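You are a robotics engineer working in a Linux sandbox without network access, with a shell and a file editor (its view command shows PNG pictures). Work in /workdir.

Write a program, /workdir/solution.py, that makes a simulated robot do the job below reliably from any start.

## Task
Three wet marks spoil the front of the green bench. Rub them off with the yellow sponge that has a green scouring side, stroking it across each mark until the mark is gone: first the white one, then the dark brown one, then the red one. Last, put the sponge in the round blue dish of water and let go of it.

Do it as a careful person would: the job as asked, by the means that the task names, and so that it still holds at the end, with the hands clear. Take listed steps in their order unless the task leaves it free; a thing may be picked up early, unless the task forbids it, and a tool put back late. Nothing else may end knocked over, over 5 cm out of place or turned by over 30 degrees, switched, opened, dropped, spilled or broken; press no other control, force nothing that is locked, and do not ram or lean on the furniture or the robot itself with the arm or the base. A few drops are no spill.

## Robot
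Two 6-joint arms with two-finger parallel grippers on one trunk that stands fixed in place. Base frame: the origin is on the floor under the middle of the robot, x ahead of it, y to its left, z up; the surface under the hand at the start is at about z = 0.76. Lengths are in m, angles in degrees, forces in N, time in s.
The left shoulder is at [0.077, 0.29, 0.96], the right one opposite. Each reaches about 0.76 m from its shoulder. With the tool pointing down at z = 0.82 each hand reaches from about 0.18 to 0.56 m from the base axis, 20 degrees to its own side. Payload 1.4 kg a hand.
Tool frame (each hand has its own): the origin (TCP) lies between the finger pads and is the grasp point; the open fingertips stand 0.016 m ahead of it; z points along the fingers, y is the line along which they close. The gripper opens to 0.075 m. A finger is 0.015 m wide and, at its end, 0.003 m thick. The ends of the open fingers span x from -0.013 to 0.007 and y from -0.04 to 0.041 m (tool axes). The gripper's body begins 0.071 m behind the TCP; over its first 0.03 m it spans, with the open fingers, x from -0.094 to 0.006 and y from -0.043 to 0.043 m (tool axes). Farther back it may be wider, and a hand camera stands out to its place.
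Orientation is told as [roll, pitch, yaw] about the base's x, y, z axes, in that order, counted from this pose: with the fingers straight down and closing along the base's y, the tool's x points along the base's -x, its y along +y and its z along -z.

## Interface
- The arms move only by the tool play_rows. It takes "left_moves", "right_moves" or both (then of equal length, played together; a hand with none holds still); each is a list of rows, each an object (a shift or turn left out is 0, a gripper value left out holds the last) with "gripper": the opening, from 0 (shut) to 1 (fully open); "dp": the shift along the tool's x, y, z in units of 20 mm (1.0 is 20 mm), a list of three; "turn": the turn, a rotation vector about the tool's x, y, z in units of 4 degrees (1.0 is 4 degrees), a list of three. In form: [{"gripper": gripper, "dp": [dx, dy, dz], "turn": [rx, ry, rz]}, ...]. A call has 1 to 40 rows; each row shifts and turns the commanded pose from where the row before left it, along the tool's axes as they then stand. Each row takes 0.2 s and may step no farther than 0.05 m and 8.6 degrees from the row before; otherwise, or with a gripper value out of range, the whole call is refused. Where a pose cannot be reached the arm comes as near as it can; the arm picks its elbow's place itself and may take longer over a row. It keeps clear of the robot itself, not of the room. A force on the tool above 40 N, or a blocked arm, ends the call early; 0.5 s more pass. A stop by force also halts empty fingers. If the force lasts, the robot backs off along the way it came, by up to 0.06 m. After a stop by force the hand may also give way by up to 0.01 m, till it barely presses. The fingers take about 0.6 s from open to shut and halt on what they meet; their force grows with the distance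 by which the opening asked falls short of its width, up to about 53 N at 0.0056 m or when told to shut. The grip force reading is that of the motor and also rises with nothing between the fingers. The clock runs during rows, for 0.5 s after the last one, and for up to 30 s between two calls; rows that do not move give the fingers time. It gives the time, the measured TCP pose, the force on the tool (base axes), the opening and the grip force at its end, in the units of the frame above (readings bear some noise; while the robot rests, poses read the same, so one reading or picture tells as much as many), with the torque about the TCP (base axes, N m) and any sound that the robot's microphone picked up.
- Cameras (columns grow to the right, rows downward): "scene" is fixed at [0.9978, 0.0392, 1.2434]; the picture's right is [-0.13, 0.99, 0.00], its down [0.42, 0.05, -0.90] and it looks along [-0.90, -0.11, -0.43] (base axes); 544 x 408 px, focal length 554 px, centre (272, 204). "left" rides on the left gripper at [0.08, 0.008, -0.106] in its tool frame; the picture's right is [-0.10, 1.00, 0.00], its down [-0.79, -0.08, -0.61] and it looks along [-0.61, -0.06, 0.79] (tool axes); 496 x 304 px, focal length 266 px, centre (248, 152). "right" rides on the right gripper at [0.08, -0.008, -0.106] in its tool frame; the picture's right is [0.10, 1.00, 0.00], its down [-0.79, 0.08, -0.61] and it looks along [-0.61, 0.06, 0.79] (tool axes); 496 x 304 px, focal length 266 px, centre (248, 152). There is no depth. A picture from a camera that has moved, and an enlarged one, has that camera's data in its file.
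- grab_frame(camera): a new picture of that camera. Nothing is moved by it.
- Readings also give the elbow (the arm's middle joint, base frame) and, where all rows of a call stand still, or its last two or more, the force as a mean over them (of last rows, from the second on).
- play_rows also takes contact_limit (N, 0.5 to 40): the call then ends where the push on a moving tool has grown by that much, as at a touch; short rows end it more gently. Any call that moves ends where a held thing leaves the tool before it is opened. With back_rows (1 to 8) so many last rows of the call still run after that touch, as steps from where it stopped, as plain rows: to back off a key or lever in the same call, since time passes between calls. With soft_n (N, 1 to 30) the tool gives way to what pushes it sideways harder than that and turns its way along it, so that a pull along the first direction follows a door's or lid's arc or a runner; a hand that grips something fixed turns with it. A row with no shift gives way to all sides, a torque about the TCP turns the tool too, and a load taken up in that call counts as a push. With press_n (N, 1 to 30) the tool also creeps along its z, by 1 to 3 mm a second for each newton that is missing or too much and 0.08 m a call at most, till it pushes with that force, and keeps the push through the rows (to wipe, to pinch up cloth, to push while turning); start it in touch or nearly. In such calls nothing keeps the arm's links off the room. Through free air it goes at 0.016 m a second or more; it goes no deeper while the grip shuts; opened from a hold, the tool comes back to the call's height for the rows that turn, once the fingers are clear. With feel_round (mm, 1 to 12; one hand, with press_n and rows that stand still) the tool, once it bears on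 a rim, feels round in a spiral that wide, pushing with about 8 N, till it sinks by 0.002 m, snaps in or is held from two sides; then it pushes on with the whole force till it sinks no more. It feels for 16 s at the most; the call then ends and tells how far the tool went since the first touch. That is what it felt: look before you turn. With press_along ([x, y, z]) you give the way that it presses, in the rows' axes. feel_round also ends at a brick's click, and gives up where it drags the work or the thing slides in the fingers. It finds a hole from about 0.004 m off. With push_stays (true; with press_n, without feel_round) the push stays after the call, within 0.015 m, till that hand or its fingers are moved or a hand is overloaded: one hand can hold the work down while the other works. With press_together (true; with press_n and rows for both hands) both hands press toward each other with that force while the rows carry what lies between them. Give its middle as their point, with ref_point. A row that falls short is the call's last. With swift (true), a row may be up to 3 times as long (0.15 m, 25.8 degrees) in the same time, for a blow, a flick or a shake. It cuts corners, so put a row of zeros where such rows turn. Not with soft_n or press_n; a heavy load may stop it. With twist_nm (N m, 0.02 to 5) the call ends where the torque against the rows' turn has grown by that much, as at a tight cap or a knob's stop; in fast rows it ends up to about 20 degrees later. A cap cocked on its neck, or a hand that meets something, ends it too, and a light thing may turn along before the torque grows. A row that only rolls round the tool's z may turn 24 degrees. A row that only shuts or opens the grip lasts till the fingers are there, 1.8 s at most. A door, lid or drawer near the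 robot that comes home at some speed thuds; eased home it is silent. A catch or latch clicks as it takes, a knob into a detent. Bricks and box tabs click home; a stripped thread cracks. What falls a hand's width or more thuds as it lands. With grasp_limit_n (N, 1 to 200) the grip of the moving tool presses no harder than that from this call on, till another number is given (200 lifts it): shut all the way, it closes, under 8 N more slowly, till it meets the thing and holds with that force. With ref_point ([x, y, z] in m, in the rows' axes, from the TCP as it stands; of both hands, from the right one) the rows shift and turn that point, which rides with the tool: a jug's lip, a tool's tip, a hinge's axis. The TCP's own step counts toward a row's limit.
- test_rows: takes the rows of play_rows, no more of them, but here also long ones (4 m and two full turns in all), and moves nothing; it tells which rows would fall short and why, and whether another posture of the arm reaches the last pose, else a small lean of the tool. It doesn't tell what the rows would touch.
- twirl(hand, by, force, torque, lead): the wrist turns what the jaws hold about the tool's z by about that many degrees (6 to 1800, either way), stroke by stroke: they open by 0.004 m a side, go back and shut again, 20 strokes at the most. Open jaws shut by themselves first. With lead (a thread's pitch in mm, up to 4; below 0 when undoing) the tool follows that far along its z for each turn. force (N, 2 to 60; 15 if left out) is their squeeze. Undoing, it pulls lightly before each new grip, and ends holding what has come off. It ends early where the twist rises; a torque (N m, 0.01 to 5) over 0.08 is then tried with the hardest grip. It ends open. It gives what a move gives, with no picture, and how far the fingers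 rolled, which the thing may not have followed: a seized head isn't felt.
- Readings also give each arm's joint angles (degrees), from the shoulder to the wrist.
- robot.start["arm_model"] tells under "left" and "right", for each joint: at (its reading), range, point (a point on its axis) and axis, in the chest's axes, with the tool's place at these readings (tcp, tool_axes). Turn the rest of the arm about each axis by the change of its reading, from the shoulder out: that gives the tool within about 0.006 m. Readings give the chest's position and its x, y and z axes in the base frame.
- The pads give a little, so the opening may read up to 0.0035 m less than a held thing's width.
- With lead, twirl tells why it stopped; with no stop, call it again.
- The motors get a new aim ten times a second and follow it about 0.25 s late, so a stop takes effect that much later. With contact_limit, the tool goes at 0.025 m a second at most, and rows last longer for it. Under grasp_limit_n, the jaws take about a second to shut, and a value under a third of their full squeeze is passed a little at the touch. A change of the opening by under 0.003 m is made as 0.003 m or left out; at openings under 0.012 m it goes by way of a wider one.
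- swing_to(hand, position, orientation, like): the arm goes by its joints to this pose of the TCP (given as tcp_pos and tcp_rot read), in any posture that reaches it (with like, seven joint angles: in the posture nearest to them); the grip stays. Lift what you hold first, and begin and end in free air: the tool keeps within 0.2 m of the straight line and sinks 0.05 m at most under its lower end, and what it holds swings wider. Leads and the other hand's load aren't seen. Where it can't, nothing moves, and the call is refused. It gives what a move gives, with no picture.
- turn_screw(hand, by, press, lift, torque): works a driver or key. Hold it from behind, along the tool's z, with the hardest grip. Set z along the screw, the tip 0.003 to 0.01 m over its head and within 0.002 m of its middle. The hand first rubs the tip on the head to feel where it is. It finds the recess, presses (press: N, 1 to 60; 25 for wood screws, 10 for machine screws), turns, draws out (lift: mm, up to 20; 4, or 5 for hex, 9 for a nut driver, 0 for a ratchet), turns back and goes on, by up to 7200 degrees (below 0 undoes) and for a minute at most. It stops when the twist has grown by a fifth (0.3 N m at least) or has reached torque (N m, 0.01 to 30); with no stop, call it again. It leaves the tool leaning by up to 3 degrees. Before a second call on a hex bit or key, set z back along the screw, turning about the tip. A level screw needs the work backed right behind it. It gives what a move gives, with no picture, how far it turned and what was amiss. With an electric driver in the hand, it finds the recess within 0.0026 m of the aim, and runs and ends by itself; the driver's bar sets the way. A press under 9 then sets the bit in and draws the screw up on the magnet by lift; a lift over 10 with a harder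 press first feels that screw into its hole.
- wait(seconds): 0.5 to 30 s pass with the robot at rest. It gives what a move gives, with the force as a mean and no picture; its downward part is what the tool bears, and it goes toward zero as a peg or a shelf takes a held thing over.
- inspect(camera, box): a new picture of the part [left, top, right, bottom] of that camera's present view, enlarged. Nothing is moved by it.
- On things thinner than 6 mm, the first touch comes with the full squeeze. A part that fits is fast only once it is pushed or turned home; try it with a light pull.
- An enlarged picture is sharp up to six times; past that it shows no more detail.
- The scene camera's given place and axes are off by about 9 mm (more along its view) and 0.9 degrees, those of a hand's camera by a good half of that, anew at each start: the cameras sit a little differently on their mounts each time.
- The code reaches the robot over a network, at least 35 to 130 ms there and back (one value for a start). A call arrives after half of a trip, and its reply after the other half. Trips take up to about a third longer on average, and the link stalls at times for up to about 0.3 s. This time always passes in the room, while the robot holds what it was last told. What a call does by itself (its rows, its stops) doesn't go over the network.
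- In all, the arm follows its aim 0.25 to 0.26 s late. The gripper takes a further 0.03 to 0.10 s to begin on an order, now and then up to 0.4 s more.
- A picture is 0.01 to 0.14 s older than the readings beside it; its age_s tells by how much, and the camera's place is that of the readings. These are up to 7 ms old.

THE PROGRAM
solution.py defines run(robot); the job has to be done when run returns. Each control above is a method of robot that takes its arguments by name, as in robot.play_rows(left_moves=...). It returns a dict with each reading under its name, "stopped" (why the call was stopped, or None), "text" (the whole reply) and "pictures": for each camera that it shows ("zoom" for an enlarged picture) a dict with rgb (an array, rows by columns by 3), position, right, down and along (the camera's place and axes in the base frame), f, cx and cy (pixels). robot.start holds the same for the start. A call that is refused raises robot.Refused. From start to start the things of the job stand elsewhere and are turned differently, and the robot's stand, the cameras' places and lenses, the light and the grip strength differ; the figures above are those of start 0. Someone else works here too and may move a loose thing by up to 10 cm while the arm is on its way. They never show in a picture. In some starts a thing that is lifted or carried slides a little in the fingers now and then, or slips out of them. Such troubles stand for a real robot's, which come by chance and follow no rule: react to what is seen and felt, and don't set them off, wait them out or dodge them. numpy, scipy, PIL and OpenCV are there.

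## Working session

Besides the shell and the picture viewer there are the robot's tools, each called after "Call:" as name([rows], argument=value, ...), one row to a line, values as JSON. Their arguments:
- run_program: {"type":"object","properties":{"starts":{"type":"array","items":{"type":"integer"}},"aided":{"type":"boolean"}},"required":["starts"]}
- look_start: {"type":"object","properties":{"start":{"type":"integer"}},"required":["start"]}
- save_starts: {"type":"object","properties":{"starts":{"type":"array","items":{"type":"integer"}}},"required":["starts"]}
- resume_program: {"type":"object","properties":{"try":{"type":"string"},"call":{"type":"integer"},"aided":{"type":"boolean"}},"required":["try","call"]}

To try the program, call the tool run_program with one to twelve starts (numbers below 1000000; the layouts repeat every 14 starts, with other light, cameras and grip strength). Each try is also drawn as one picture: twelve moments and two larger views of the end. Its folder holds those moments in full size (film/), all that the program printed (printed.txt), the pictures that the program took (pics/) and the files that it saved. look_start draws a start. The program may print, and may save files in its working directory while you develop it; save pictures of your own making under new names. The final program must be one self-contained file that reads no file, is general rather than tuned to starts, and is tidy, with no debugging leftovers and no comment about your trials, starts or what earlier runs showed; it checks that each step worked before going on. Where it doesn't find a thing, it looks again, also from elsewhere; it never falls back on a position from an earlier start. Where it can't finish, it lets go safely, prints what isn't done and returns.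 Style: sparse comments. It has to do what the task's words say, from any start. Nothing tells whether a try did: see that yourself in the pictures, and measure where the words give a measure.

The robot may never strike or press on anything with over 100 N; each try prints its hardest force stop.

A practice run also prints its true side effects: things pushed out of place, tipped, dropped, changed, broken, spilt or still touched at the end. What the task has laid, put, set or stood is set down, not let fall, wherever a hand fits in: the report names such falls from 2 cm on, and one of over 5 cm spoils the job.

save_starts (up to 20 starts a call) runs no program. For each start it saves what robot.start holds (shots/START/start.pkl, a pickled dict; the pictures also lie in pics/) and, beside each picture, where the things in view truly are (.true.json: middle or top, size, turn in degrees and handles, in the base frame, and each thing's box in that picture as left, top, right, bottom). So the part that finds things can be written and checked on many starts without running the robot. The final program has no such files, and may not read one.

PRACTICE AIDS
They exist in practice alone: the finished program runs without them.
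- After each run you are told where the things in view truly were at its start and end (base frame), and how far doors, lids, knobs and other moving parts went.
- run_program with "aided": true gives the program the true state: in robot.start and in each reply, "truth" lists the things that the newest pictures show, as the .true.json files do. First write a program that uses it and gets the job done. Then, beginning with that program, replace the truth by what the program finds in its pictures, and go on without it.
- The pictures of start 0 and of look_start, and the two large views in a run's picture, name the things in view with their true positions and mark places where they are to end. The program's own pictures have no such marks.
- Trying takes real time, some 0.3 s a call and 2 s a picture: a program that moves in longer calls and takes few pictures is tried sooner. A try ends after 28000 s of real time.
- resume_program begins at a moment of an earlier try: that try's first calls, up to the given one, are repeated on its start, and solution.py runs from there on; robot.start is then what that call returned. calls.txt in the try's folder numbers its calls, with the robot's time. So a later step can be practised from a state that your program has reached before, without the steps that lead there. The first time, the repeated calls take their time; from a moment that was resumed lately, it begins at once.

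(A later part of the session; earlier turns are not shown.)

View /workdir/dev/rect.png

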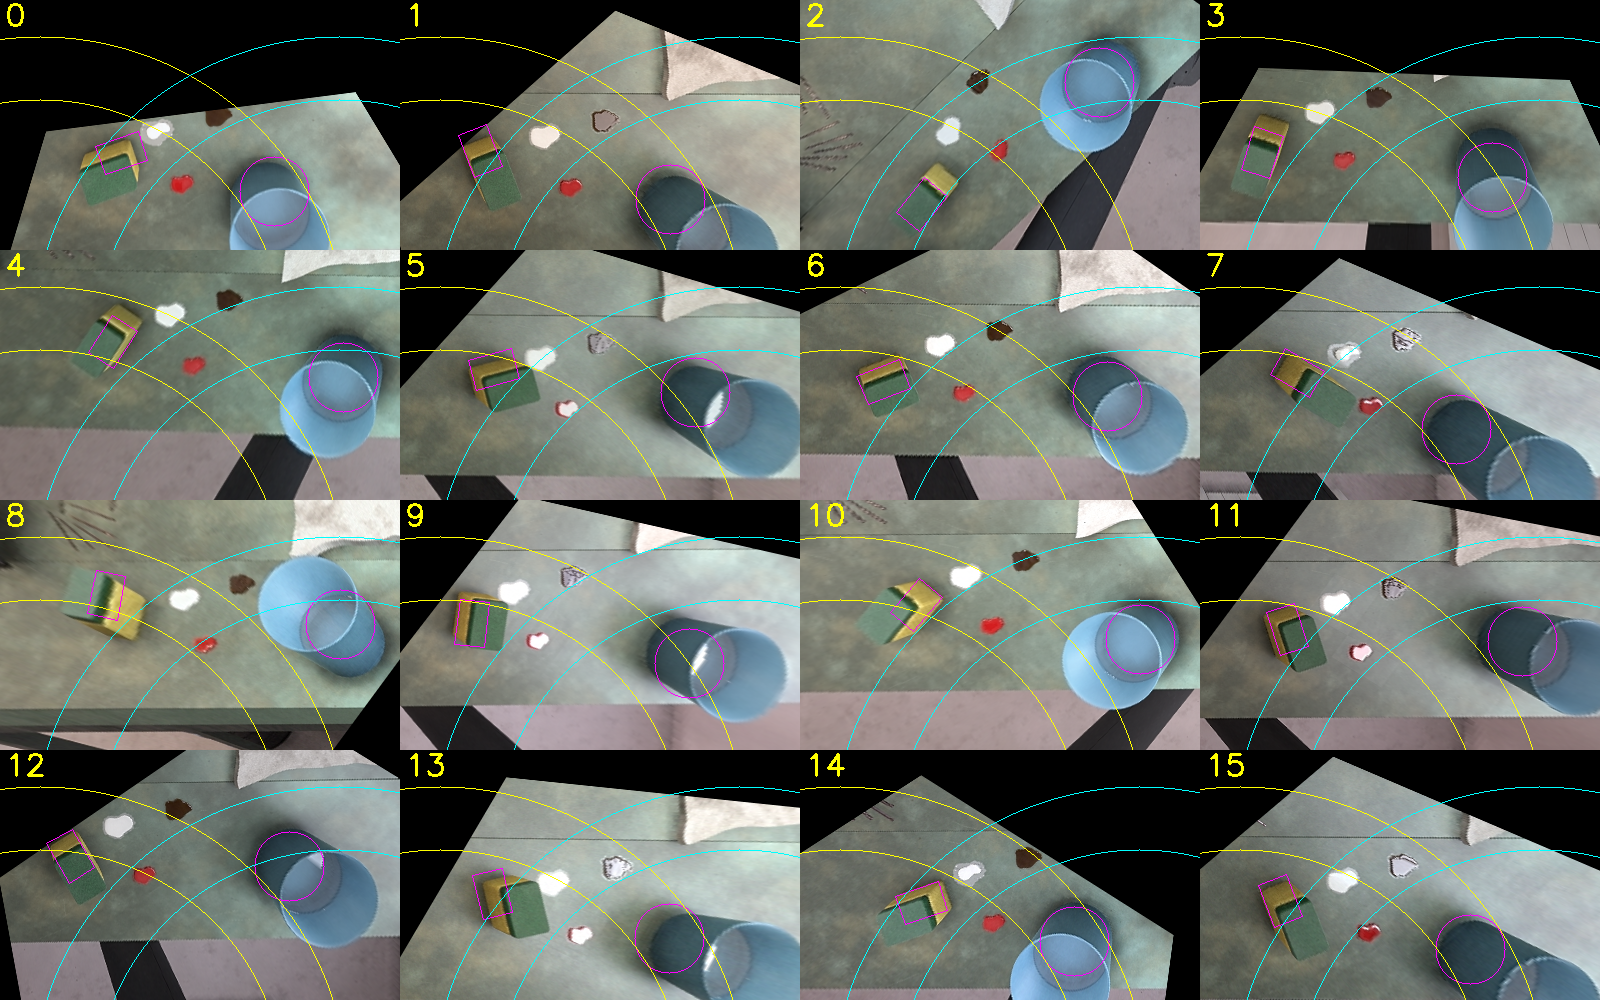

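```bash
cd /workdir; cat > dev/lib.py <<'E'
import numpy as np, pickle, cv2
from scipy.spatial.transform import Rotation as Rot
R0=np.diag([-1.,1,-1])
def rmat(rpy): return Rot.from_euler('xyz',rpy,degrees=True).as_matrix()@R0
def rpy(R): return Rot.from_matrix(R@R0).as_euler('xyz',degrees=True)
def lean(yaw,tilt): return rmat([0,-tilt,yaw])
def pose(r,h): return np.array(r[h+'_tcp_pos']),rmat(r[h+'_tcp_rot'])
class Kin:
    def __init__(s,start,h):
        m=start['arm_model'][h]; k=[0,1,3,4,5,6]
        c=np.array(start['chest position'])
        s.at=np.radians(m['at'])[k]; s.lo,s.hi=np.radians(m['range'])[k].T
        s.pt=np.array(m['point'])[k]+c; s.ax=np.array(m['axis'])[k]; s.ax/=np.linalg.norm(s.ax,axis=1)[:,None]
        s.tcp=np.array(m['tcp'])+c; s.R=Rot.from_matrix(np.array(m['tool_axes']).T).as_matrix()
    def fk(s,q):
        R=np.eye(3);t=np.zeros(3);P=[];A=[]
        Rs=Rot.from_rotvec(s.ax*(q-s.at)[:,None]).as_matrix()
        for i in range(6):
            P.append(R@s.pt[i]+t);A.append(R@s.ax[i])
            t=t+R@(s.pt[i]-Rs[i]@s.pt[i]);R=R@Rs[i]
        return R@s.tcp+t,R@s.R,np.array(P),np.array(A)
    def ik(s,p,R,q=None,margin=0):
        q=s.at.copy() if q is None else q.copy()
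        for it in range(80):
            x,Rx,P,A=s.fk(q)
            e=np.r_[p-x,.2*Rot.from_matrix(R@Rx.T).as_rotvec()]
            if np.linalg.norm(e)<2e-4: break
            J=np.vstack([np.cross(A,x-P).T,.2*A.T])
            d=np.linalg.solve(J.T@J+1e-4*np.eye(6),J.T@e)
            q=np.clip(q+d*min(1,.4/np.abs(d).max()),s.lo+margin,s.hi-margin)
        return q,np.linalg.norm(e)
def rows(p,R,pts,step=.03,ang=6):
    out=[]
    for p1,R1 in pts:
        w=Rot.from_matrix(R.T@R1).as_rotvec()
        n=max(1,int(np.ceil(max(np.linalg.norm(p1-p)/step,np.degrees(np.linalg.norm(w))/ang)-1e-6)))
        d=(p1-p)/n;dR=Rot.from_rotvec(w/n).as_matrix()
        for i in range(n):
            out.append({'dp':(R.T@d/.02).tolist(),'turn':(np.degrees(w/n)/4).tolist()});R=R@dR
        p,R=p1,R1
    return out
def proj(p,P):
    d=np.asarray(P,float)-p['position']; z=d@p['along']
    return np.stack([p['cx']+p['f']*(d@p['right'])/z,p['cy']+p['f']*(d@p['down'])/z],-1)
def back(p,uv,z=.76):
    uv=np.asarray(uv,float)
    d=p['along']+((uv[...,:1]-p['cx'])*p['right']+(uv[...,1:]-p['cy'])*p['down'])/p['f']
    return p['position']+d*((z-p['position'][2])/d[...,2:])
E
cat > dev/reach.py <<'E'
import sys; sys.path.insert(0,'dev')
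from lib import *
st=pickle.load(open('shots/0/start.pkl','rb'))
k=Kin(st,'left')
print(k.fk(k.at)[:2])
for rel in (0,20,40,60,80,100):
  out=[]
  for tilt in (0,10,20,30,35,40,45):
    q=None;best=0;mn=None
    for r in np.arange(.25,.75,.005):
        q1,e=k.ik(np.array([.06+r,.3,.78]),lean(rel,tilt),q)
        if e<1e-3:
            q=q1
            if np.degrees(q[2])<170: best=r;qb=q; mn=mn or r
    out.append('%d:%.3f-%.3f'%(tilt,mn or 0,best))
  print(rel,out,np.degrees(qb).round())
E
python3 dev/reach.py
cat > solution.py <<'E'
import sys; sys.path.insert(0,'/workdir/dev')
from lib import *
np.set_printoptions(precision=4,suppress=True,linewidth=200)
def run(robot):
    r=robot.start
    print(r['truth'])
    h='left'
    p,R=pose(r,h)
    def show(tag,r,p,R):
        x,X=pose(r,h)
        print(tag,r['time_s'],'err',x-p,np.degrees(Rot.from_matrix(X@R.T).as_rotvec()).round(1),r[h+'_force'],r['stopped'],list(r.get('pictures',{})))
    for i in range(2):
        r=robot.play_rows(left_moves=[{}]); show('zero',r,p,R)
    print(r['text']); print(r.keys())
    for p1,R1 in [([.4,.2,.95],lean(0,0)),([.5,.1,.9],lean(-20,30)),([.55,.1,.87],lean(-20,35)),([.5,.1,.87],lean(-80,10))]:
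        p1=np.array(p1)
        r=robot.play_rows(left_moves=rows(p,R,[(p1,R1)])); p,R=p1,R1; show('move',r,p,R)
        for i in range(2):
            r=robot.play_rows(left_moves=[{}]); show('zero',r,p,R)
        s=robot.start['pictures']['scene']
        u,v=proj(s,p+[0,0,.07])
        z=robot.inspect(camera='scene',box=[int(u-90),int(v-70),int(u+90),int(v+70)])
        print(z['text'],{k:(v if k!='rgb' else v.shape) for k,v in z['pictures']['zoom'].items()})
        z=robot.grab_frame(camera='left')
    print(robot.test_rows(left_moves=rows(p,R,[(np.array([.8,.1,.87]),R)])))
E
```

```text
(array([0.3043, 0.135 , 1.0053]), array([[-0.99999804,  0.00139499, -0.00140493],
       [ 0.00140493,  0.99997382, -0.00709883],
       [ 0.00139499, -0.00710079, -0.99997382]]))
0 ['0:0.250-0.490', '10:0.250-0.530', '20:0.250-0.575', '30:0.250-0.615', '35:0.250-0.635', '40:0.250-0.655', '45:0.265-0.675'] [-0. 87. 15. 33. 90. -0.]
20 ['0:0.250-0.490', '10:0.250-0.530', '20:0.250-0.570', '30:0.250-0.610', '35:0.250-0.630', '40:0.250-0.650', '45:0.255-0.665'] [  3.  83.  23.  31. 106.  17.]
40 ['0:0.250-0.495', '10:0.250-0.530', '20:0.250-0.565', '30:0.250-0.595', '35:0.250-0.610', '40:0.250-0.625', '45:0.250-0.640'] [  6.  82.  23.  40. 120.  36.]
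60 ['0:0.250-0.510', '10:0.250-0.530', '20:0.250-0.550', '30:0.250-0.570', '35:0.250-0.580', '40:0.250-0.590', '45:0.250-0.600'] [  8.  86.  14.  60. 131.  60.]
80 ['0:0.250-0.520', '10:0.250-0.530', '20:0.250-0.540', '30:0.250-0.540', '35:0.250-0.545', '40:0.250-0.545', '45:0.250-0.545'] [  9.  85.  14.  80. 135.  89.]
100 ['0:0.250-0.540', '10:0.250-0.530', '20:0.250-0.525', '30:0.250-0.510', '35:0.250-0.500', '40:0.320-0.490', '45:0.435-0.475'] [ 10.  73.  40.  86. 132. 117.]
```

Call:
run_program(starts=[8], aided=true)

```text
start 8: the program ran to its end; ended at 18 s after 23 calls; force stops 0; side effects: none; picture: runs/003_start8/film.png
truly, at the start (base frame, m): sponge middle [0.56, 0.167, 0.776]; blue water dish middle [0.501, -0.302, 0.787], turned 63.0 degrees
truly, at the end (base frame, m): sponge middle [0.56, 0.167, 0.776]; blue water dish middle [0.501, -0.302, 0.787], turned 63.0 degrees; steel strip middle [0.736, 0.246, 0.761], turned 57.0 degrees; steel strip middle [0.759, 0.249, 0.761], turned 64.0 degrees; steel strip middle [0.745, 0.284, 0.761], turned 49.0 degrees; steel strip middle [0.75, 0.312, 0.761], turned 36.0 degrees; steel strip middle [0.792, 0.254, 0.761], turned 70.0 degrees; steel strip middle [0.846, 0.206, 0.761], turned -8.0 degrees; steel strip middle [0.882, 0.225, 0.761], turned -22.0 degrees; steel strip middle [0.84, 0.326, 0.761], turned 11.0 degrees; steel strip middle [0.875, 0.264, 0.761], turned -6.0 degrees; steel strip middle [0.878, 0.291, 0.761], turned -5.0 degrees; steel strip middle [0.904, 0.239, 0.761], turned -18.0 degrees
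 ]), 'down': array([-0.121 , -0.1641, -0.979 ]), 'along': array([ 0.581 ,  0.788 , -0.2039]), 'f': 1633.4, 'cx': 499.3, 'cy': 279.8, 'age_s': 0.021, 'rgb': (408, 544, 3)}
{'stopped': None, 'text': 'left hand would fall short: row 2, 3, 4, 5, 6, 7, 8, 9, 10 (row 2: joint 4 at its end (1 is at the shoulder); short by 0.028 m and 0.0 degrees; no clear posture reaches the last pose from here)', 'left hand would fall short': 'row 2, 3, 4, 5, 6, 7, 8, 9, 10 (row 2: joint 4 at its end (1 is at the shoulder); short by 0.028 m and 0.0 degrees; no clear posture reaches the last pose from here)', 'truth': [{'name': 'sponge', 'centre': [0.56, 0.167, 0.776], 'corners': [[0.61, 0.188, 0.763], [0.522, 0.205, 0.763], [0.51, 0.146, 0.763], [0.598, 0.129, 0.777]], 'top_z': 0.792}, {'name': 'blue water dish', 'centre': [0.501, -0.302, 0.787], 'size': [0.176, 0.172, 0.054], 'yaw': 63.0, 'tilt': 0, 'foot_top_z': [0.76, 0.814]}, {'name': 'steel strip', 'centre': [0.736, 0.246, 0.761], 'size': [0.104, 0.004, 0.002], 'yaw': 57.0, 'tilt': 0, 'foot_top_z': [0.76, 0.762]}, {'name': 'steel strip', 'centre': [0.759, 0.249, 0.761], 'size': [0.104, 0.004, 0.002], 'yaw': 64.0, 'tilt': 0, 'foot_top_z': [0.76, 0.762]}, {'name': 'steel strip', 'centre': [0.745, 0.284, 0.761], 'size': [0.104, 0.004, 0.002], 'yaw': 49.0, 'tilt': 0, 'foot_top_z': [0.76, 0.762]}, {'name': 'steel strip', 'centre': [0.75, 0.312, 0.761], 'size': [0.104, 0.004, 0.002], 'yaw': 36.0, 'tilt': 0, 'foot_top_z': [0.76, 0.762]}, {'name': 'steel strip', 'centre': [0.792, 0.254, 0.761], 'size': [0.104, 0.004, 0.002], 'yaw': 70.0, 'tilt': 0, 'foot_top_z': [0.76, 0.762]}, {'name': 'steel strip', 'centre': [0.846, 0.206, 0.761], 'size': [0.104, 0.004, 0.002], 'yaw': -8.0, 'tilt': 0, 'foot_top_z': [0.76, 0.762]}, {'name': 'steel strip', 'centre':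 [0.882, 0.225, 0.761], 'size': [0.104, 0.004, 0.002], 'yaw': -22.0, 'tilt': 0, 'foot_top_z': [0.76, 0.762]}, {'name': 'steel strip', 'centre': [0.84, 0.326, 0.761], 'size': [0.104, 0.004, 0.002], 'yaw': 11.0, 'tilt': 0, 'foot_top_z': [0.76, 0.762]}, {'name': 'steel strip', 'centre': [0.875, 0.264, 0.761], 'size': [0.104, 0.004, 0.002], 'yaw': -6.0, 'tilt': 0, 'foot_top_z': [0.76, 0.762]}, {'name': 'steel strip', 'centre': [0.878, 0.291, 0.761], 'size': [0.104, 0.004, 0.002], 'yaw': -5.0, 'tilt': 0, 'foot_top_z': [0.76, 0.762]}, {'name': 'steel strip', 'centre': [0.904, 0.239, 0.761], 'size': [0.104, 0.004, 0.002], 'yaw': -18.0, 'tilt': 0, 'foot_top_z': [0.76, 0.762]}], 'pictures': {}}
```

```bash
cd /workdir/runs/003_start8; ls . pics film; grep -v "steel" printed.txt | cut -c1-400; cat calls.txt | cut -c1-150 | head -8; cd /workdir; cat > dev/tile.py <<'E'
import sys,numpy as np,cv2
out,cols,scale=sys.argv[1],int(sys.argv[2]),float(sys.argv[3])
ims=[]
for f in sys.argv[4:]:
    im=cv2.imread(f); im=cv2.resize(im,None,fx=scale,fy=scale,interpolation=cv2.INTER_AREA)
    cv2.putText(im,f.split('/')[-1][:-4],(3,14),0,.45,(0,255,255),1); ims.append(im)
H=max(i.shape[0] for i in ims);W=max(i.shape[1] for i in ims)
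ims=[cv2.copyMakeBorder(i,0,H-i.shape[0],0,W-i.shape[1],0) for i in ims]
while len(ims)%cols: ims.append(ims[0]*0)
cv2.imwrite(out,np.vstack([np.hstack(ims[k:k+cols]) for k in range(0,len(ims),cols)]))
E
python3 dev/tile.py dev/t.png 2 1 runs/003_start8/pics/*zoom*.png
```

```text
.:
calls.txt
film
film.png
pics
printed.txt
solution.py

film:
00_0s.png
01_0s.png
02_5s.png
03_5s.png
04_5s.png
05_11s.png
06_11s.png
07_16s.png
08_16s.png
09_16s.png
10_18s.png
11_18s.png

pics:
000_left.json
000_left.png
000_right.json
000_right.png
000_scene.json
000_scene.png
007_zoom.json
007_zoom.png
008_left.json
008_left.png
012_zoom.json
012_zoom.png
013_left.json
013_left.png
018_zoom.json
018_zoom.png
019_left.json
019_left.png
024_zoom.json
024_zoom.png
025_left.json
025_left.png
[{'name': 'sponge', 'centre': [0.56, 0.167, 0.776], 'corners': [[0.61, 0.188, 0.763], [0.522, 0.205, 0.763], [0.51, 0.146, 0.763], [0.598, 0.129, 0.777]], 'top_z': 0.792}, {'name': 'blue water dish', 'centre': [0.501, -0.302, 0.787], 'size': [0.176, 0.172, 0.054], 'yaw': 63.0, 'tilt': 0, 'foot_top_z': [0.76, 0.814]}]
zero 0.8 err [0.0001 0.     0.    ] [-0.  -0.1 -0. ] [-0.4, -0.3, -0.3] None []
zero 1.6 err [0.0001 0.     0.    ] [-0.  -0.1 -0. ] [-0.4, -0.3, -0.2] None []
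time_s: 1.6
left_tcp_pos: [0.2715, 0.4506, 1.0244]
left_tcp_rot: [0.6, -0.1, 0.0]
left_force: [-0.4, -0.3, -0.2]
left_mean force: [-0.02, -0.36, -0.32]
left_moment: [-0.01, 0.04, 0.01]
left_grip_width: 0.0749
left_finger_force: 0.1
left_joint angles: [-30.2, 5.7, 0.0, 88.4, 85.5, 90.5, -30.2]
left_elbow: [0.0999, 0.3229, 1.223]
right_tcp_pos: [0.2883, -0.1654, 1.0052]
right_tcp_rot: [0.5, 0.1, 0.2]
right_force: [0.0, -0.5, 0.4]
right_mean force: [0.09, 0.03, 0.08]
right_moment: [0.04, 0.03, -0.01]
right_grip_width: 0.0749
right_finger_force: 0.1
right_joint angles: [26.1, 7.0, 0.0, 91.4, 81.4, 89.5, 25.9]
right_elbow: [0.107, -0.277, 1.2222]
left joints allow a turn about the tool's z of: [90.0, -160.0]
chest position: [0.0001, 0.0001, 0.96]
chest axes: [[1.0, 0.0, 0.0], [0.0, 1.0, 0.0], [0.0, 0.0, 1.0]]
dict_keys(['stopped', 'text', 'time_s', 'left_tcp_pos', 'left_tcp_rot', 'left_force', 'left_mean force', 'left_moment', 'left_grip_width', 'left_finger_force', 'left_joint angles', 'left_elbow', 'right_tcp_pos', 'right_tcp_rot', 'right_force', 'right_mean force', 'right_moment', 'right_grip_width', 'right_finger_force', 'right_joint angles', 'right_elbow', "left joints allow a turn about the tool'
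move 4.2 err [-0.0002 -0.0004  0.0013] [-0.4 -0.4 -0. ] [-7.6, 2.9, -2.1] None []
zero 5.0 err [ 0.     -0.0006  0.0013] [-0.4 -0.5 -0.1] [-4.6, 2.1, -1.7] None []
zero 5.9 err [ 0.     -0.0006  0.0013] [-0.4 -0.5 -0.1] [-4.6, 2.7, -1.9] None []
2.91 times; it has an f, cx and cy of its own {'position': array([ 0.0144, -0.7984,  1.1028]), 'right': array([ 0.8049, -0.5934,  0.    ]), 'down': array([-0.121 , -0.1641, -0.979 ]), 'along': array([ 0.581 ,  0.788 , -0.2039]), 'f': 1633.4, 'cx': 720.8, 'cy': 410.9, 'age_s': 0.044, 'rgb': (408, 544, 3)}
move 8.0 err [0.0023 0.0002 0.0083] [-0.6 -0.4  0.3] [1.0, -0.6, 2.4] None []
zero 8.8 err [0.0023 0.0002 0.0082] [-0.6 -0.4  0.4] [0.1, 0.9, 0.5] None []
zero 9.6 err [0.0022 0.0001 0.0081] [-0.6 -0.4  0.4] [0.4, 0.4, 1.2] None []
2.91 times; it has an f, cx and cy of its own {'position': array([ 0.0144, -0.7984,  1.1028]), 'right': array([ 0.8049, -0.5934,  0.    ]), 'down': array([-0.121 , -0.1641, -0.979 ]), 'along': array([ 0.581 ,  0.788 , -0.2039]), 'f': 1633.4, 'cx': 502.2, 'cy': 326.4, 'age_s': 0.025, 'rgb': (408, 544, 3)}
move 10.9 err [ 0.0002 -0.0016  0.0044] [ 0.  -0.4  0.1] [4.5, -2.1, 0.7] None []
zero 11.7 err [ 0.0007 -0.0018  0.0043] [-0.  -0.5  0.2] [-0.2, -0.2, 1.4] None []
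zero 12.5 err [ 0.0007 -0.0018  0.0043] [-0.  -0.5  0.2] [0.2, 0.8, 1.4] None []
2.91 times; it has an f, cx and cy of its own {'position': array([ 0.0144, -0.7984,  1.1028]), 'right': array([ 0.8049, -0.5934,  0.    ]), 'down': array([-0.121 , -0.1641, -0.979 ]), 'along': array([ 0.581 ,  0.788 , -0.2039]), 'f': 1633.4, 'cx': 432.3, 'cy': 288.5, 'age_s': 0.035, 'rgb': (408, 544, 3)}
move 15.6 err [0.0011 0.0008 0.0042] [-0.3 -0.5  0.4] [-8.8, 3.4, -2.0] None []
zero 16.4 err [0.0011 0.0007 0.0042] [-0.3 -0.5  0.4] [-6.1, 3.7, -0.7] None []
zero 17.3 err [0.0011 0.0007 0.0042] [-0.3 -0.5  0.4] [-7.3, 3.7, -1.1] None []
2.91 times; it has an f, cx and cy of its own {'position': array([ 0.0144, -0.7984,  1.1028]), 'right': array([ 0.8049, -0.5934,  0.    ]), 'down': array([-0.121 , -0.1641, -0.979 ]), 'along': array([ 0.581 ,  0.788 , -0.2039]), 'f': 1633.4, 'cx': 499.3, 'cy': 279.8, 'age_s': 0.021, 'rgb': (408, 544, 3)}
1 0.8 s play_rows
2 1.6 s play_rows
3 4.2 s play_rows
4 5.0 s play_rows
5 5.9 s play_rows
6 6.0 s inspect
7 6.1 s grab_frame
8 8.0 s play_rows
```

View /workdir/dev/t.png

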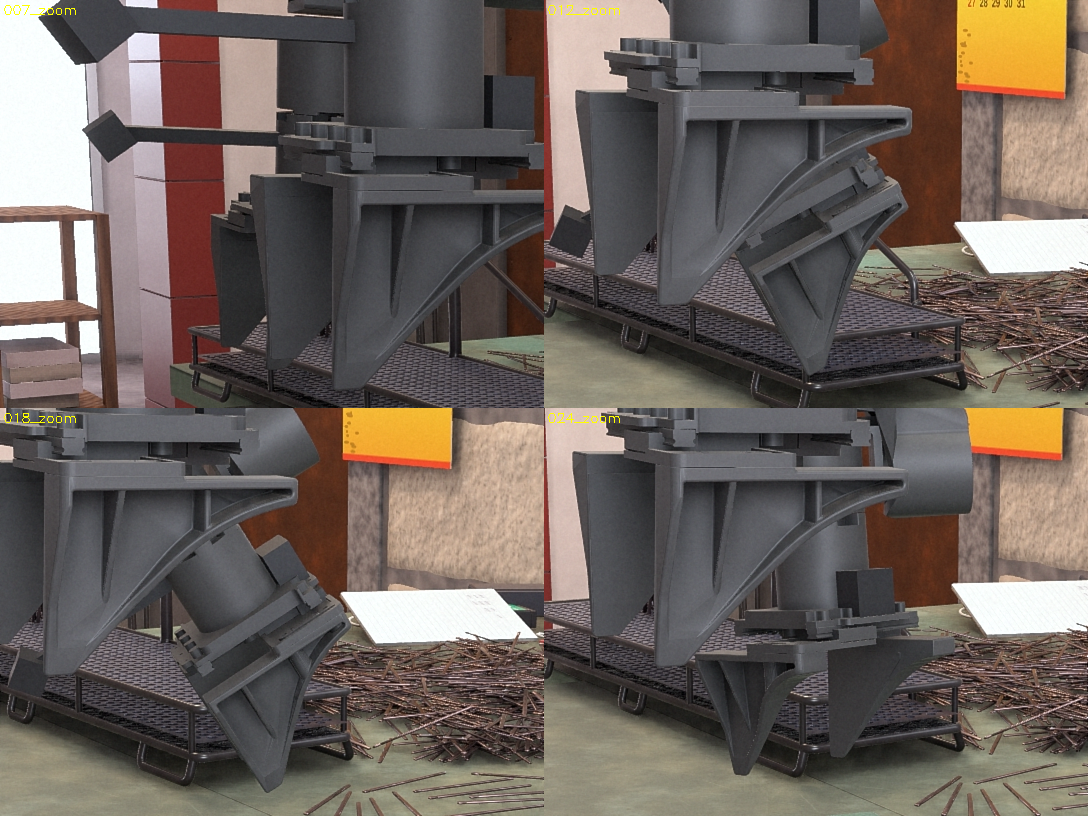

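```bash
cd /workdir; cat >> dev/lib.py <<'E'
class Arm:
    def __init__(s,robot,h):
        s.robot=robot;s.h=h;s.r=robot.start;s.p,s.R=pose(s.r,h)
    def go(s,pts,step=.03,ang=6,grip=None,tag='',still=0,**kw):
        pts=[(np.array(p,float),R) for p,R in pts]
        rs=rows(s.p,s.R,pts,step,ang)+[{} for _ in range(still)]
        if grip is not None: rs[0]['gripper']=grip
        for i in range(0,len(rs),40):
            s.r=s.robot.play_rows(**{s.h+'_moves':rs[i:i+40]},**kw)
        s.p,s.R=pts[-1]; s.show(tag); return s.r
    def show(s,tag):
        r=s.r;x,X=pose(r,s.h)
        print(tag,r['time_s'],x,'err',x-s.p,np.degrees(Rot.from_matrix(X@s.R.T).as_rotvec()).round(1),'F',r[s.h+'_force'],'w',r[s.h+'_grip_width'],r[s.h+'_finger_force'],r['stopped'],{k:v for k,v in r.items() if not k.startswith(('left','right','chest','text','time','truth','pict','stop'))})
def sponge_truth(r):
    s=[x for x in r['truth'] if x['name']=='sponge'][0]
    c=np.array(s['corners']);e=[c[1]-c[0],c[2]-c[1]];e=max(e,key=np.linalg.norm)
    return np.array(s['centre']),(np.degrees(np.arctan2(e[1],e[0]))+110)%180-110,s
E
cat > solution.py <<'E'
import sys; sys.path.insert(0,'/workdir/dev')
from lib import *
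np.set_printoptions(precision=4,suppress=True,linewidth=200)
def run(robot):
    a=Arm(robot,'left')
    sc=robot.start['pictures']['scene']
    def zoom(P,w=60):
        u,v=proj(sc,P)
        z=robot.inspect(camera='scene',box=[int(max(0,u-w)),int(max(0,v-w*.75)),int(min(544,u+w)),int(min(408,v+w*.75))])
        s=sponge_truth(z)[2]; print('   sponge',s['centre'],s['corners'],s['top_z'])
    c,yaw,_=sponge_truth(robot.start)
    R=lean(yaw,35)
    a.go([(c+[0,0,.1],R)],tag='above')
    robot.grab_frame(camera='left')
    a.go([(c+[0,0,.04],R)],tag='near')
    robot.grab_frame(camera='left')
    g=c+[0,0,.008]
    a.go([(g,R)],step=.01,tag='at')
    e=pose(a.r,'left')[0]-g
    a.go([(g-e,R)],step=.01,tag='at')
    zoom(c)
    robot.grab_frame(camera='left')
    for w in (.055,.05,.045,.04):
        a.go([(a.p,R)],grip=w/.075,still=3,tag='grip')
    zoom(c)
    robot.grab_frame(camera='left')
    a.go([(a.p+[0,0,.05],R)],step=.01,tag='lift')
    zoom(c+[0,0,.04])
    m=np.array([.53,.14,g[2]-e[2]])
    d=np.array([np.cos(np.radians(yaw)),np.sin(np.radians(yaw)),0])
    a.go([(m-.05*d+[0,0,.04],R)],tag='over')
    robot.grab_frame(camera='left')
    zoom(m)
    for k in range(6):
        a.go([(m-.05*d+[0,0,.008-.004*k],R)],step=.01,tag='down',still=3)
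    zoom(m)
    m[2]-=.008
    for k in range(2):
        a.go([(m-.05*d,R),(m+.05*d,R)],step=.015,tag='stroke')
        zoom(m)
        a.go([(m+.05*d+[0,0,.05],R),(m-.05*d+[0,0,.05],R)],tag='up')
        zoom(m)
E
```

```text
(no output)
```

Call:
run_program(starts=[3], aided=true)

```text
start 3: the program ran to its end; ended at 30 s after 34 calls; force stops 0; side effects: sponge is still touched; picture: runs/004_start3/film.png
truly, at the start (base frame, m): sponge middle [0.445, 0.256, 0.776]; blue water dish middle [0.395, -0.204, 0.787], turned 124.0 degrees; steel strip middle [0.636, 0.346, 0.761], turned 57.0 degrees; steel strip middle [0.645, 0.384, 0.761], turned 49.0 degrees; steel strip middle [0.659, 0.349, 0.761], turned 64.0 degrees; steel strip middle [0.65, 0.413, 0.761], turned 36.0 degrees; steel strip middle [0.692, 0.354, 0.761], turned 70.0 degrees
truly, at the end (base frame, m): sponge middle [0.485, 0.156, 0.809]; blue water dish middle [0.395, -0.204, 0.787], turned 124.0 degrees; steel strip middle [0.636, 0.346, 0.761], turned 57.0 degrees; steel strip middle [0.659, 0.349, 0.761], turned 64.0 degrees; steel strip middle [0.692, 0.354, 0.761], turned 70.0 degrees; steel strip middle [0.746, 0.306, 0.761], turned -8.0 degrees; steel strip middle [0.782, 0.325, 0.761], turned -22.0 degrees; steel strip middle [0.775, 0.364, 0.761], turned -6.0 degrees; steel strip middle [0.804, 0.339, 0.761], turned -18.0 degrees; steel strip middle [0.844, 0.382, 0.761], turned -48.0 degrees; steel strip middle [0.887, 0.319, 0.761], turned -25.0 degrees
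he measured one {}
   sponge [0.446, 0.256, 0.777] [[0.496, 0.272, 0.764], [0.415, 0.299, 0.764], [0.396, 0.239, 0.764], [0.476, 0.213, 0.764]] 0.793
lift 10.5 [0.4425 0.2564 0.8284] err [-0.0008 -0.0007 -0.002 ] [ 0.2 -0.1  0.2] F [0.2, -0.7, -2.3] w 0.0382 7.9 None {}
   sponge [0.442, 0.256, 0.817] [[0.492, 0.273, 0.805], [0.412, 0.3, 0.804], [0.392, 0.239, 0.805], [0.471, 0.213, 0.806]] 0.836
over 11.9 [0.486  0.1542 0.8283] err [ 0.0035 -0.0014  0.0079] [-0.2 -1.3 -0.1] F [-4.3, 2.2, 0.0] w 0.0382 7.5 None {}
   sponge [0.487, 0.155, 0.818] [[0.537, 0.172, 0.807], [0.457, 0.199, 0.804], [0.437, 0.138, 0.804], [0.516, 0.112, 0.808]] 0.837
down 14.0 [0.488  0.1533 0.7979] err [ 0.0055 -0.0023  0.0095] [-0.2 -1.  -0.2] F [0.0, -0.2, 2.1] w 0.0382 7.4 None {}
down 15.4 [0.488  0.1534 0.7935] err [ 0.0055 -0.0022  0.0091] [-0.2 -1.  -0.2] F [-0.6, 0.8, 2.1] w 0.0382 8.0 None {}
down 16.8 [0.4884 0.1537 0.7894] err [ 0.0059 -0.0019  0.009 ] [-0.2 -1.1 -0.2] F [-0.5, -0.6, 1.8] w 0.0382 7.2 None {}
down 18.1 [0.4892 0.1533 0.7875] err [ 0.0067 -0.0023  0.0111] [-0.3 -1.3 -0.2] F [-0.1, 1.1, 2.7] w 0.0382 7.5 None {}
down 19.5 [0.4904 0.1526 0.7853] err [ 0.0079 -0.003   0.0129] [-0.2 -1.5 -0.1] F [-1.8, 1.3, 3.7] w 0.0386 8.1 None {}
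down 20.9 [0.4911 0.1527 0.7836] err [ 0.0086 -0.0029  0.0152] [-0.3 -1.8 -0.1] F [-1.0, 0.4, 4.4] w 0.0386 8.2 None {}
   sponge [0.491, 0.154, 0.777] [[0.541, 0.17, 0.764], [0.46, 0.198, 0.765], [0.44, 0.138, 0.764], [0.521, 0.111, 0.764]] 0.793
stroke 23.1 [0.5825 0.1225 0.7856] err [ 0.005  -0.0019  0.0132] [-0.2 -1.4  0.1] F [-9.2, 2.3, 2.6] w 0.0386 7.6 None {}
   sponge [0.582, 0.122, 0.777] [[0.632, 0.138, 0.764], [0.551, 0.165, 0.765], [0.532, 0.105, 0.765], [0.612, 0.079, 0.765]] 0.794
up 24.9 [0.4839 0.155  0.8203] err [ 0.0014 -0.0006 -0.0021] [ 0.3  0.2 -0.1] F [6.8, -1.2, -2.1] w 0.0382 8.0 None {}
   sponge [0.484, 0.157, 0.809] [[0.534, 0.173, 0.797], [0.454, 0.2, 0.796], [0.434, 0.14, 0.797], [0.513, 0.113, 0.798]] 0.828
stroke 27.8 [0.5819 0.1215 0.7855] err [ 0.0044 -0.0029  0.0131] [-0.2 -1.5  0. ] F [-8.2, 3.5, 2.7] w 0.0386 8.1 None {}
   sponge [0.582, 0.122, 0.777] [[0.632, 0.138, 0.764], [0.551, 0.165, 0.765], [0.531, 0.105, 0.764], [0.612, 0.079, 0.765]] 0.794
up 29.6 [0.4845 0.1543 0.8216] err [ 0.002  -0.0013 -0.0008] [ 0.3  0.  -0.1] F [7.0, -2.7, -1.6] w 0.0382 7.8 None {}
   sponge [0.485, 0.156, 0.81] [[0.535, 0.173, 0.798], [0.455, 0.2, 0.797], [0.435, 0.139, 0.797], [0.514, 0.113, 0.798]] 0.828
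```

```bash
cd /workdir; head -12 runs/004_start3/printed.txt | cut -c1-330; python3 dev/tile.py dev/t.png 4 .7 $(ls runs/004_start3/pics/*.png | grep -v 000_)
```

```text
above 2.0 [0.4469 0.255  0.8798] err [ 0.0019 -0.001   0.0038] [ 0.3 -0.4  0.3] F [0.4, -0.6, 2.3] w 0.0749 0.0 None {}
near 3.0 [0.448  0.2548 0.8202] err [ 0.003  -0.0012  0.0042] [ 0.4 -0.4  0.4] F [-1.5, -1.1, 4.2] w 0.0749 0.0 None {}
at 4.4 [0.4467 0.2549 0.7876] err [ 0.0017 -0.0011  0.0036] [ 0.4 -0.2  0.3] F [0.0, -0.1, 2.7] w 0.0749 0.1 None {}
at 5.2 [0.4449 0.2563 0.7833] err [ 0.0016 -0.0008  0.0029] [ 0.4 -0.1  0.4] F [-1.1, -0.6, 1.7] w 0.0749 0.1 None {}
   sponge [0.445, 0.256, 0.776] [[0.497, 0.27, 0.763], [0.412, 0.298, 0.763], [0.393, 0.242, 0.763], [0.478, 0.213, 0.789]] 0.792
grip 6.6 [0.4463 0.2562 0.7835] err [ 0.003  -0.0009  0.0031] [ 0.2 -0.7  0.2] F [0.2, -0.2, 2.2] w 0.0534 4.5 stopped in row 4 (left hand): the held thing left the tool; the commanded pose is now the measured one {}
grip 7.3 [0.4464 0.256  0.7837] err [ 0.0031 -0.0011  0.0033] [ 0.2 -0.8  0.2] F [-0.7, -0.1, -0.5] w 0.0488 5.6 stopped in row 1 (left hand): the held thing left the tool; the commanded pose is now the measured one {}
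grip 8.0 [0.4467 0.2558 0.7839] err [ 0.0034 -0.0013  0.0035] [ 0.2 -0.8  0.2] F [-0.1, -0.6, 0.5] w 0.0441 6.8 stopped in row 1 (left hand): the held thing left the tool; the commanded pose is now the measured one {}
grip 8.8 [0.447  0.2557 0.7844] err [ 0.0037 -0.0014  0.004 ] [ 0.1 -0.9  0.1] F [0.4, -0.1, 0.8] w 0.0386 8.7 stopped in row 2 (left hand): the held thing left the tool; the commanded pose is now the measured one {}
   sponge [0.446, 0.256, 0.777] [[0.496, 0.272, 0.764], [0.415, 0.299, 0.764], [0.396, 0.239, 0.764], [0.476, 0.213, 0.764]] 0.793
lift 10.5 [0.4425 0.2564 0.8284] err [-0.0008 -0.0007 -0.002 ] [ 0.2 -0.1  0.2] F [0.2, -0.7, -2.3] w 0.0382 7.9 None {}
   sponge [0.442, 0.256, 0.817] [[0.492, 0.273, 0.805], [0.412, 0.3, 0.804], [0.392, 0.239, 0.805], [0.471, 0.213, 0.806]] 0.836
```

View /workdir/dev/t.png

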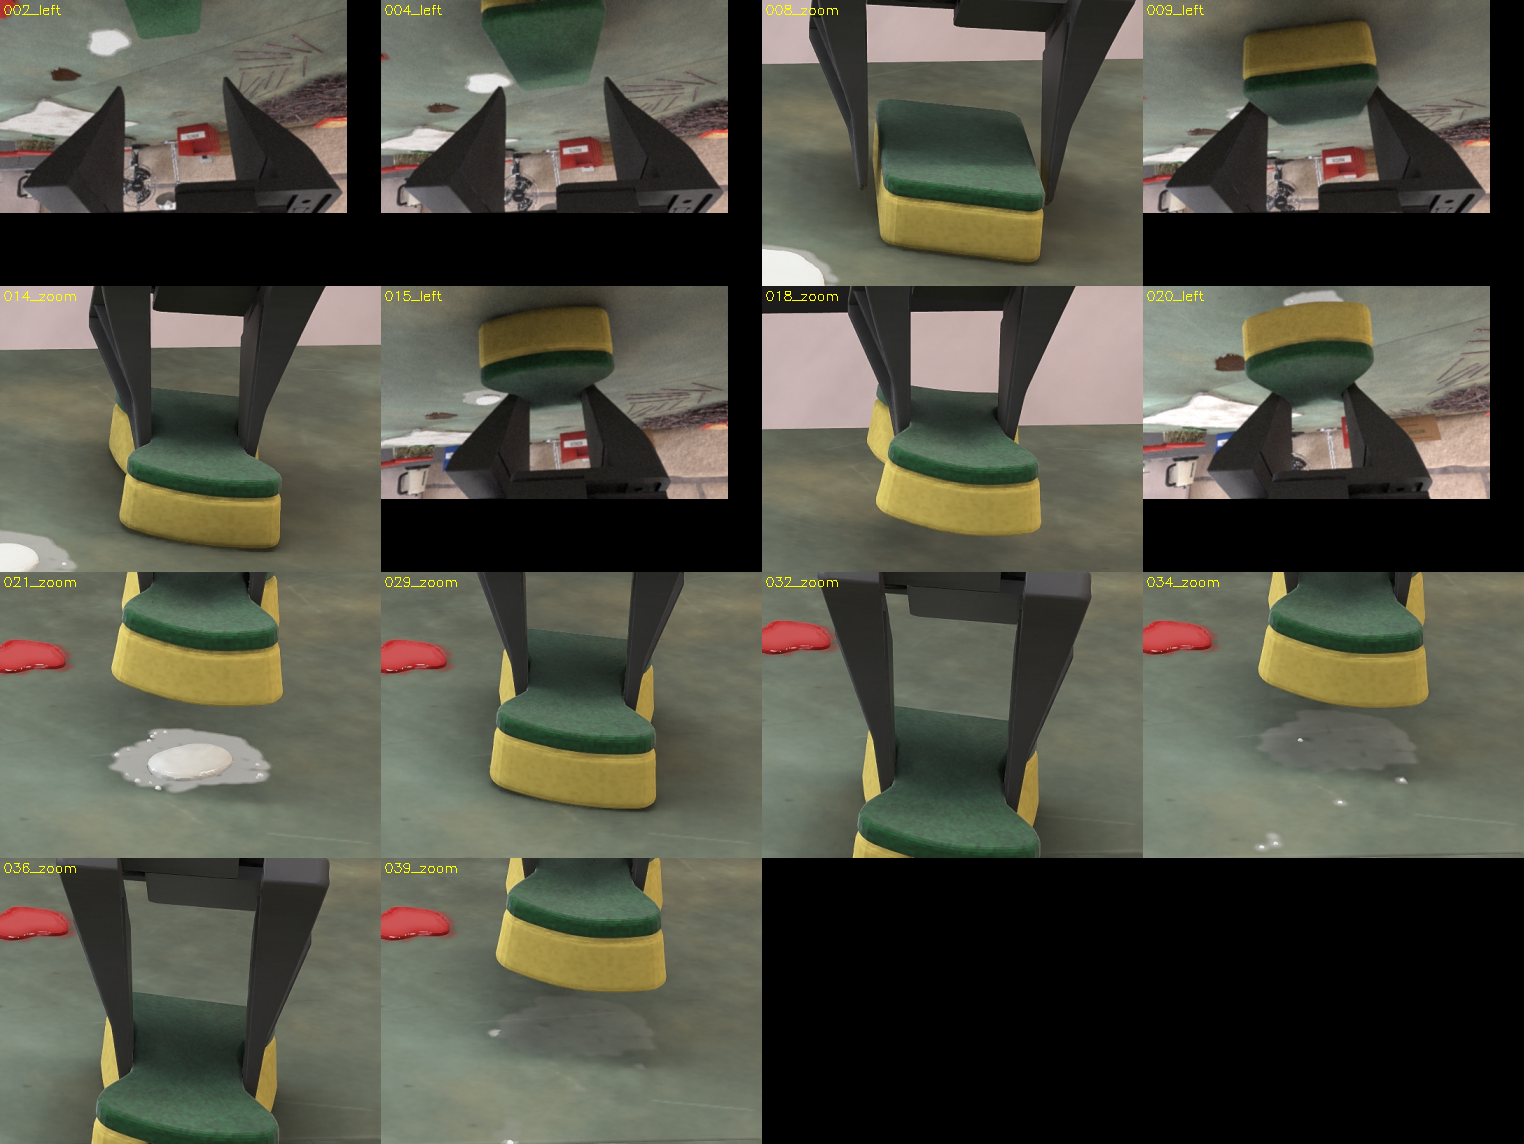

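```bash
cd /workdir; python3 - <<'E'
import re
s=open('dev/lib.py').read()
s=s.replace("s.p,s.R=pts[-1]; s.show(tag); return s.r","s.p,s.R=pts[-1]\n        if tag or s.r['stopped']: s.show(tag)\n        if s.r['stopped']: s.p,s.R=pose(s.r,s.h)\n        return s.r")
open('dev/lib.py','w').write(s)
E
cat > solution.py <<'E'
import sys; sys.path.insert(0,'/workdir/dev')
from lib import *
np.set_printoptions(precision=4,suppress=True,linewidth=200)
def run(robot):
    a=Arm(robot,'left')
    sc=robot.start['pictures']['scene']
    def zoom(P,w=60):
        u,v=proj(sc,P)
        z=robot.inspect(camera='scene',box=[int(max(0,u-w)),int(max(0,v-w*.4)),int(min(544,u+w)),int(min(408,v+w*.4))])
        s=sponge_truth(z)[2]; print('   sponge',s['centre'],s['corners'],s['top_z'])
    c,yaw,_=sponge_truth(robot.start)
    marks=back(sc,[[415,372],[328,384],[361,339]]); print(marks)
    R=lean(yaw,35)
    a.go([(c+[0,0,.1],R)],tag='above')
    g=c+[0,0,.005]
    a.go([(g,R)],step=.01,tag='at')
    a.go([(a.p,R)],grip=.035/.075,still=3,tag='grip')
    a.go([(a.p,a.R)],still=3,tag='grip')
    a.go([(a.p+[0,0,.05],R)],step=.01,tag='lift')
    for m0,press in zip(marks,(.02,.03,.012)):
        m=m0.copy(); m[2]=.784-press
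        yaw=np.degrees(np.arctan2(m[1]-.3,m[0]-.06)); R=lean(yaw,35)
        d=np.array([np.cos(np.radians(yaw)),np.sin(np.radians(yaw)),0])
        away=m-.12*d+[0,0,.15]
        a.go([(away,R)]); zoom(m0)
        for k in range(7):
            a.go([(m-.03*d+[0,0,.06],R),(m-.03*d,R)],step=.015)
            a.go([(m+.03*d,R),(m-.03*d,R)]*(1 if k<4 else 3),step=.015,tag='stroke')
            a.go([(m-.03*d+[0,0,.08],R),(away,R)])
            zoom(m0)
E
```

```text
(no output)
```

Call:
run_program(starts=[3], aided=true)

```text
start 3: the program ran to its end; ended at 197 s after 95 calls; force stops 0; side effects: sponge is still touched; picture: runs/005_start3/film.png
truly, at the start (base frame, m): sponge middle [0.445, 0.256, 0.776]; blue water dish middle [0.395, -0.204, 0.787], turned 124.0 degrees; steel strip middle [0.636, 0.346, 0.761], turned 57.0 degrees; steel strip middle [0.645, 0.384, 0.761], turned 49.0 degrees; steel strip middle [0.659, 0.349, 0.761], turned 64.0 degrees; steel strip middle [0.65, 0.413, 0.761], turned 36.0 degrees; steel strip middle [0.692, 0.354, 0.761], turned 70.0 degrees
truly, at the end (base frame, m): sponge middle [0.341, 0.146, 0.913]; blue water dish middle [0.395, -0.204, 0.787], turned 124.0 degrees; steel strip middle [0.636, 0.346, 0.761], turned 57.0 degrees; steel strip middle [0.659, 0.349, 0.761], turned 64.0 degrees; steel strip middle [0.645, 0.384, 0.761], turned 49.0 degrees; steel strip middle [0.65, 0.413, 0.761], turned 36.0 degrees; steel strip middle [0.692, 0.354, 0.761], turned 70.0 degrees
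82, 0.888] [[0.507, 0.09, 0.877], [0.435, 0.13, 0.875], [0.404, 0.074, 0.877], [0.475, 0.035, 0.878]] 0.908
stroke 121.8 [0.5616 0.0207 0.7853] err [ 0.0338 -0.0181  0.0313] [-3.8 -7.   0. ] F [9.1, -4.8, 1.4] w 0.0343 9.4 None {}
   sponge [0.459, 0.081, 0.886] [[0.51, 0.089, 0.874], [0.437, 0.129, 0.873], [0.406, 0.073, 0.875], [0.478, 0.033, 0.876]] 0.906
stroke 132.4 [0.562  0.0194 0.785 ] err [ 0.0342 -0.0194  0.031 ] [-3.7 -7.   0. ] F [6.9, -4.5, 1.6] w 0.0343 10.2 None {}
   sponge [0.458, 0.081, 0.888] [[0.51, 0.089, 0.876], [0.437, 0.129, 0.874], [0.406, 0.073, 0.876], [0.478, 0.033, 0.877]] 0.908
   sponge [0.336, 0.151, 0.911] [[0.388, 0.159, 0.9], [0.315, 0.198, 0.898], [0.284, 0.142, 0.9], [0.356, 0.103, 0.901]] 0.931
stroke 141.4 [0.4276 0.0937 0.7869] err [ 0.0224 -0.0117  0.0149] [-2.  -3.8  0.1] F [6.5, -2.3, -1.0] w 0.0339 8.9 None {}
   sponge [0.336, 0.148, 0.911] [[0.387, 0.156, 0.899], [0.315, 0.196, 0.897], [0.284, 0.139, 0.899], [0.355, 0.1, 0.901]] 0.931
stroke 148.7 [0.4279 0.0924 0.7869] err [ 0.0227 -0.013   0.0149] [-2.1 -3.7  0. ] F [4.1, -2.5, -0.1] w 0.0339 8.9 None {}
   sponge [0.337, 0.148, 0.909] [[0.388, 0.156, 0.898], [0.316, 0.196, 0.896], [0.285, 0.139, 0.898], [0.356, 0.1, 0.899]] 0.929
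stroke 156.1 [0.4273 0.0932 0.7869] err [ 0.0221 -0.0122  0.0149] [-1.9 -3.5  0.1] F [4.5, -3.0, 0.1] w 0.0339 9.3 None {}
   sponge [0.337, 0.148, 0.91] [[0.388, 0.156, 0.898], [0.315, 0.196, 0.896], [0.284, 0.139, 0.899], [0.356, 0.1, 0.9]] 0.93
stroke 163.5 [0.4292 0.0922 0.7867] err [ 0.024  -0.0132  0.0147] [-2.  -3.8  0.1] F [3.6, -3.3, 0.4] w 0.0339 8.9 None {}
   sponge [0.338, 0.147, 0.912] [[0.39, 0.155, 0.9], [0.317, 0.195, 0.898], [0.286, 0.139, 0.9], [0.358, 0.099, 0.901]] 0.932
stroke 174.1 [0.4282 0.0926 0.7866] err [ 0.023  -0.0128  0.0146] [-1.9 -3.5 -0. ] F [4.9, -2.4, 1.0] w 0.0339 9.8 None {}
   sponge [0.337, 0.148, 0.911] [[0.389, 0.156, 0.899], [0.316, 0.196, 0.897], [0.285, 0.139, 0.899], [0.357, 0.1, 0.9]] 0.931
stroke 184.6 [0.43   0.0924 0.7865] err [ 0.0248 -0.013   0.0145] [-2.  -3.8  0.1] F [3.3, -3.5, -0.5] w 0.0339 9.0 None {}
   sponge [0.337, 0.148, 0.91] [[0.389, 0.156, 0.898], [0.316, 0.196, 0.896], [0.285, 0.14, 0.899], [0.357, 0.101, 0.899]] 0.93
stroke 195.2 [0.4287 0.0926 0.7867] err [ 0.0235 -0.0128  0.0147] [-1.9 -3.5 -0. ] F [4.2, -3.2, -0.1] w 0.0339 9.2 None {}
   sponge [0.341, 0.146, 0.913] [[0.392, 0.154, 0.901], [0.32, 0.194, 0.899], [0.289, 0.138, 0.901], [0.36, 0.099, 0.902]] 0.933
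```

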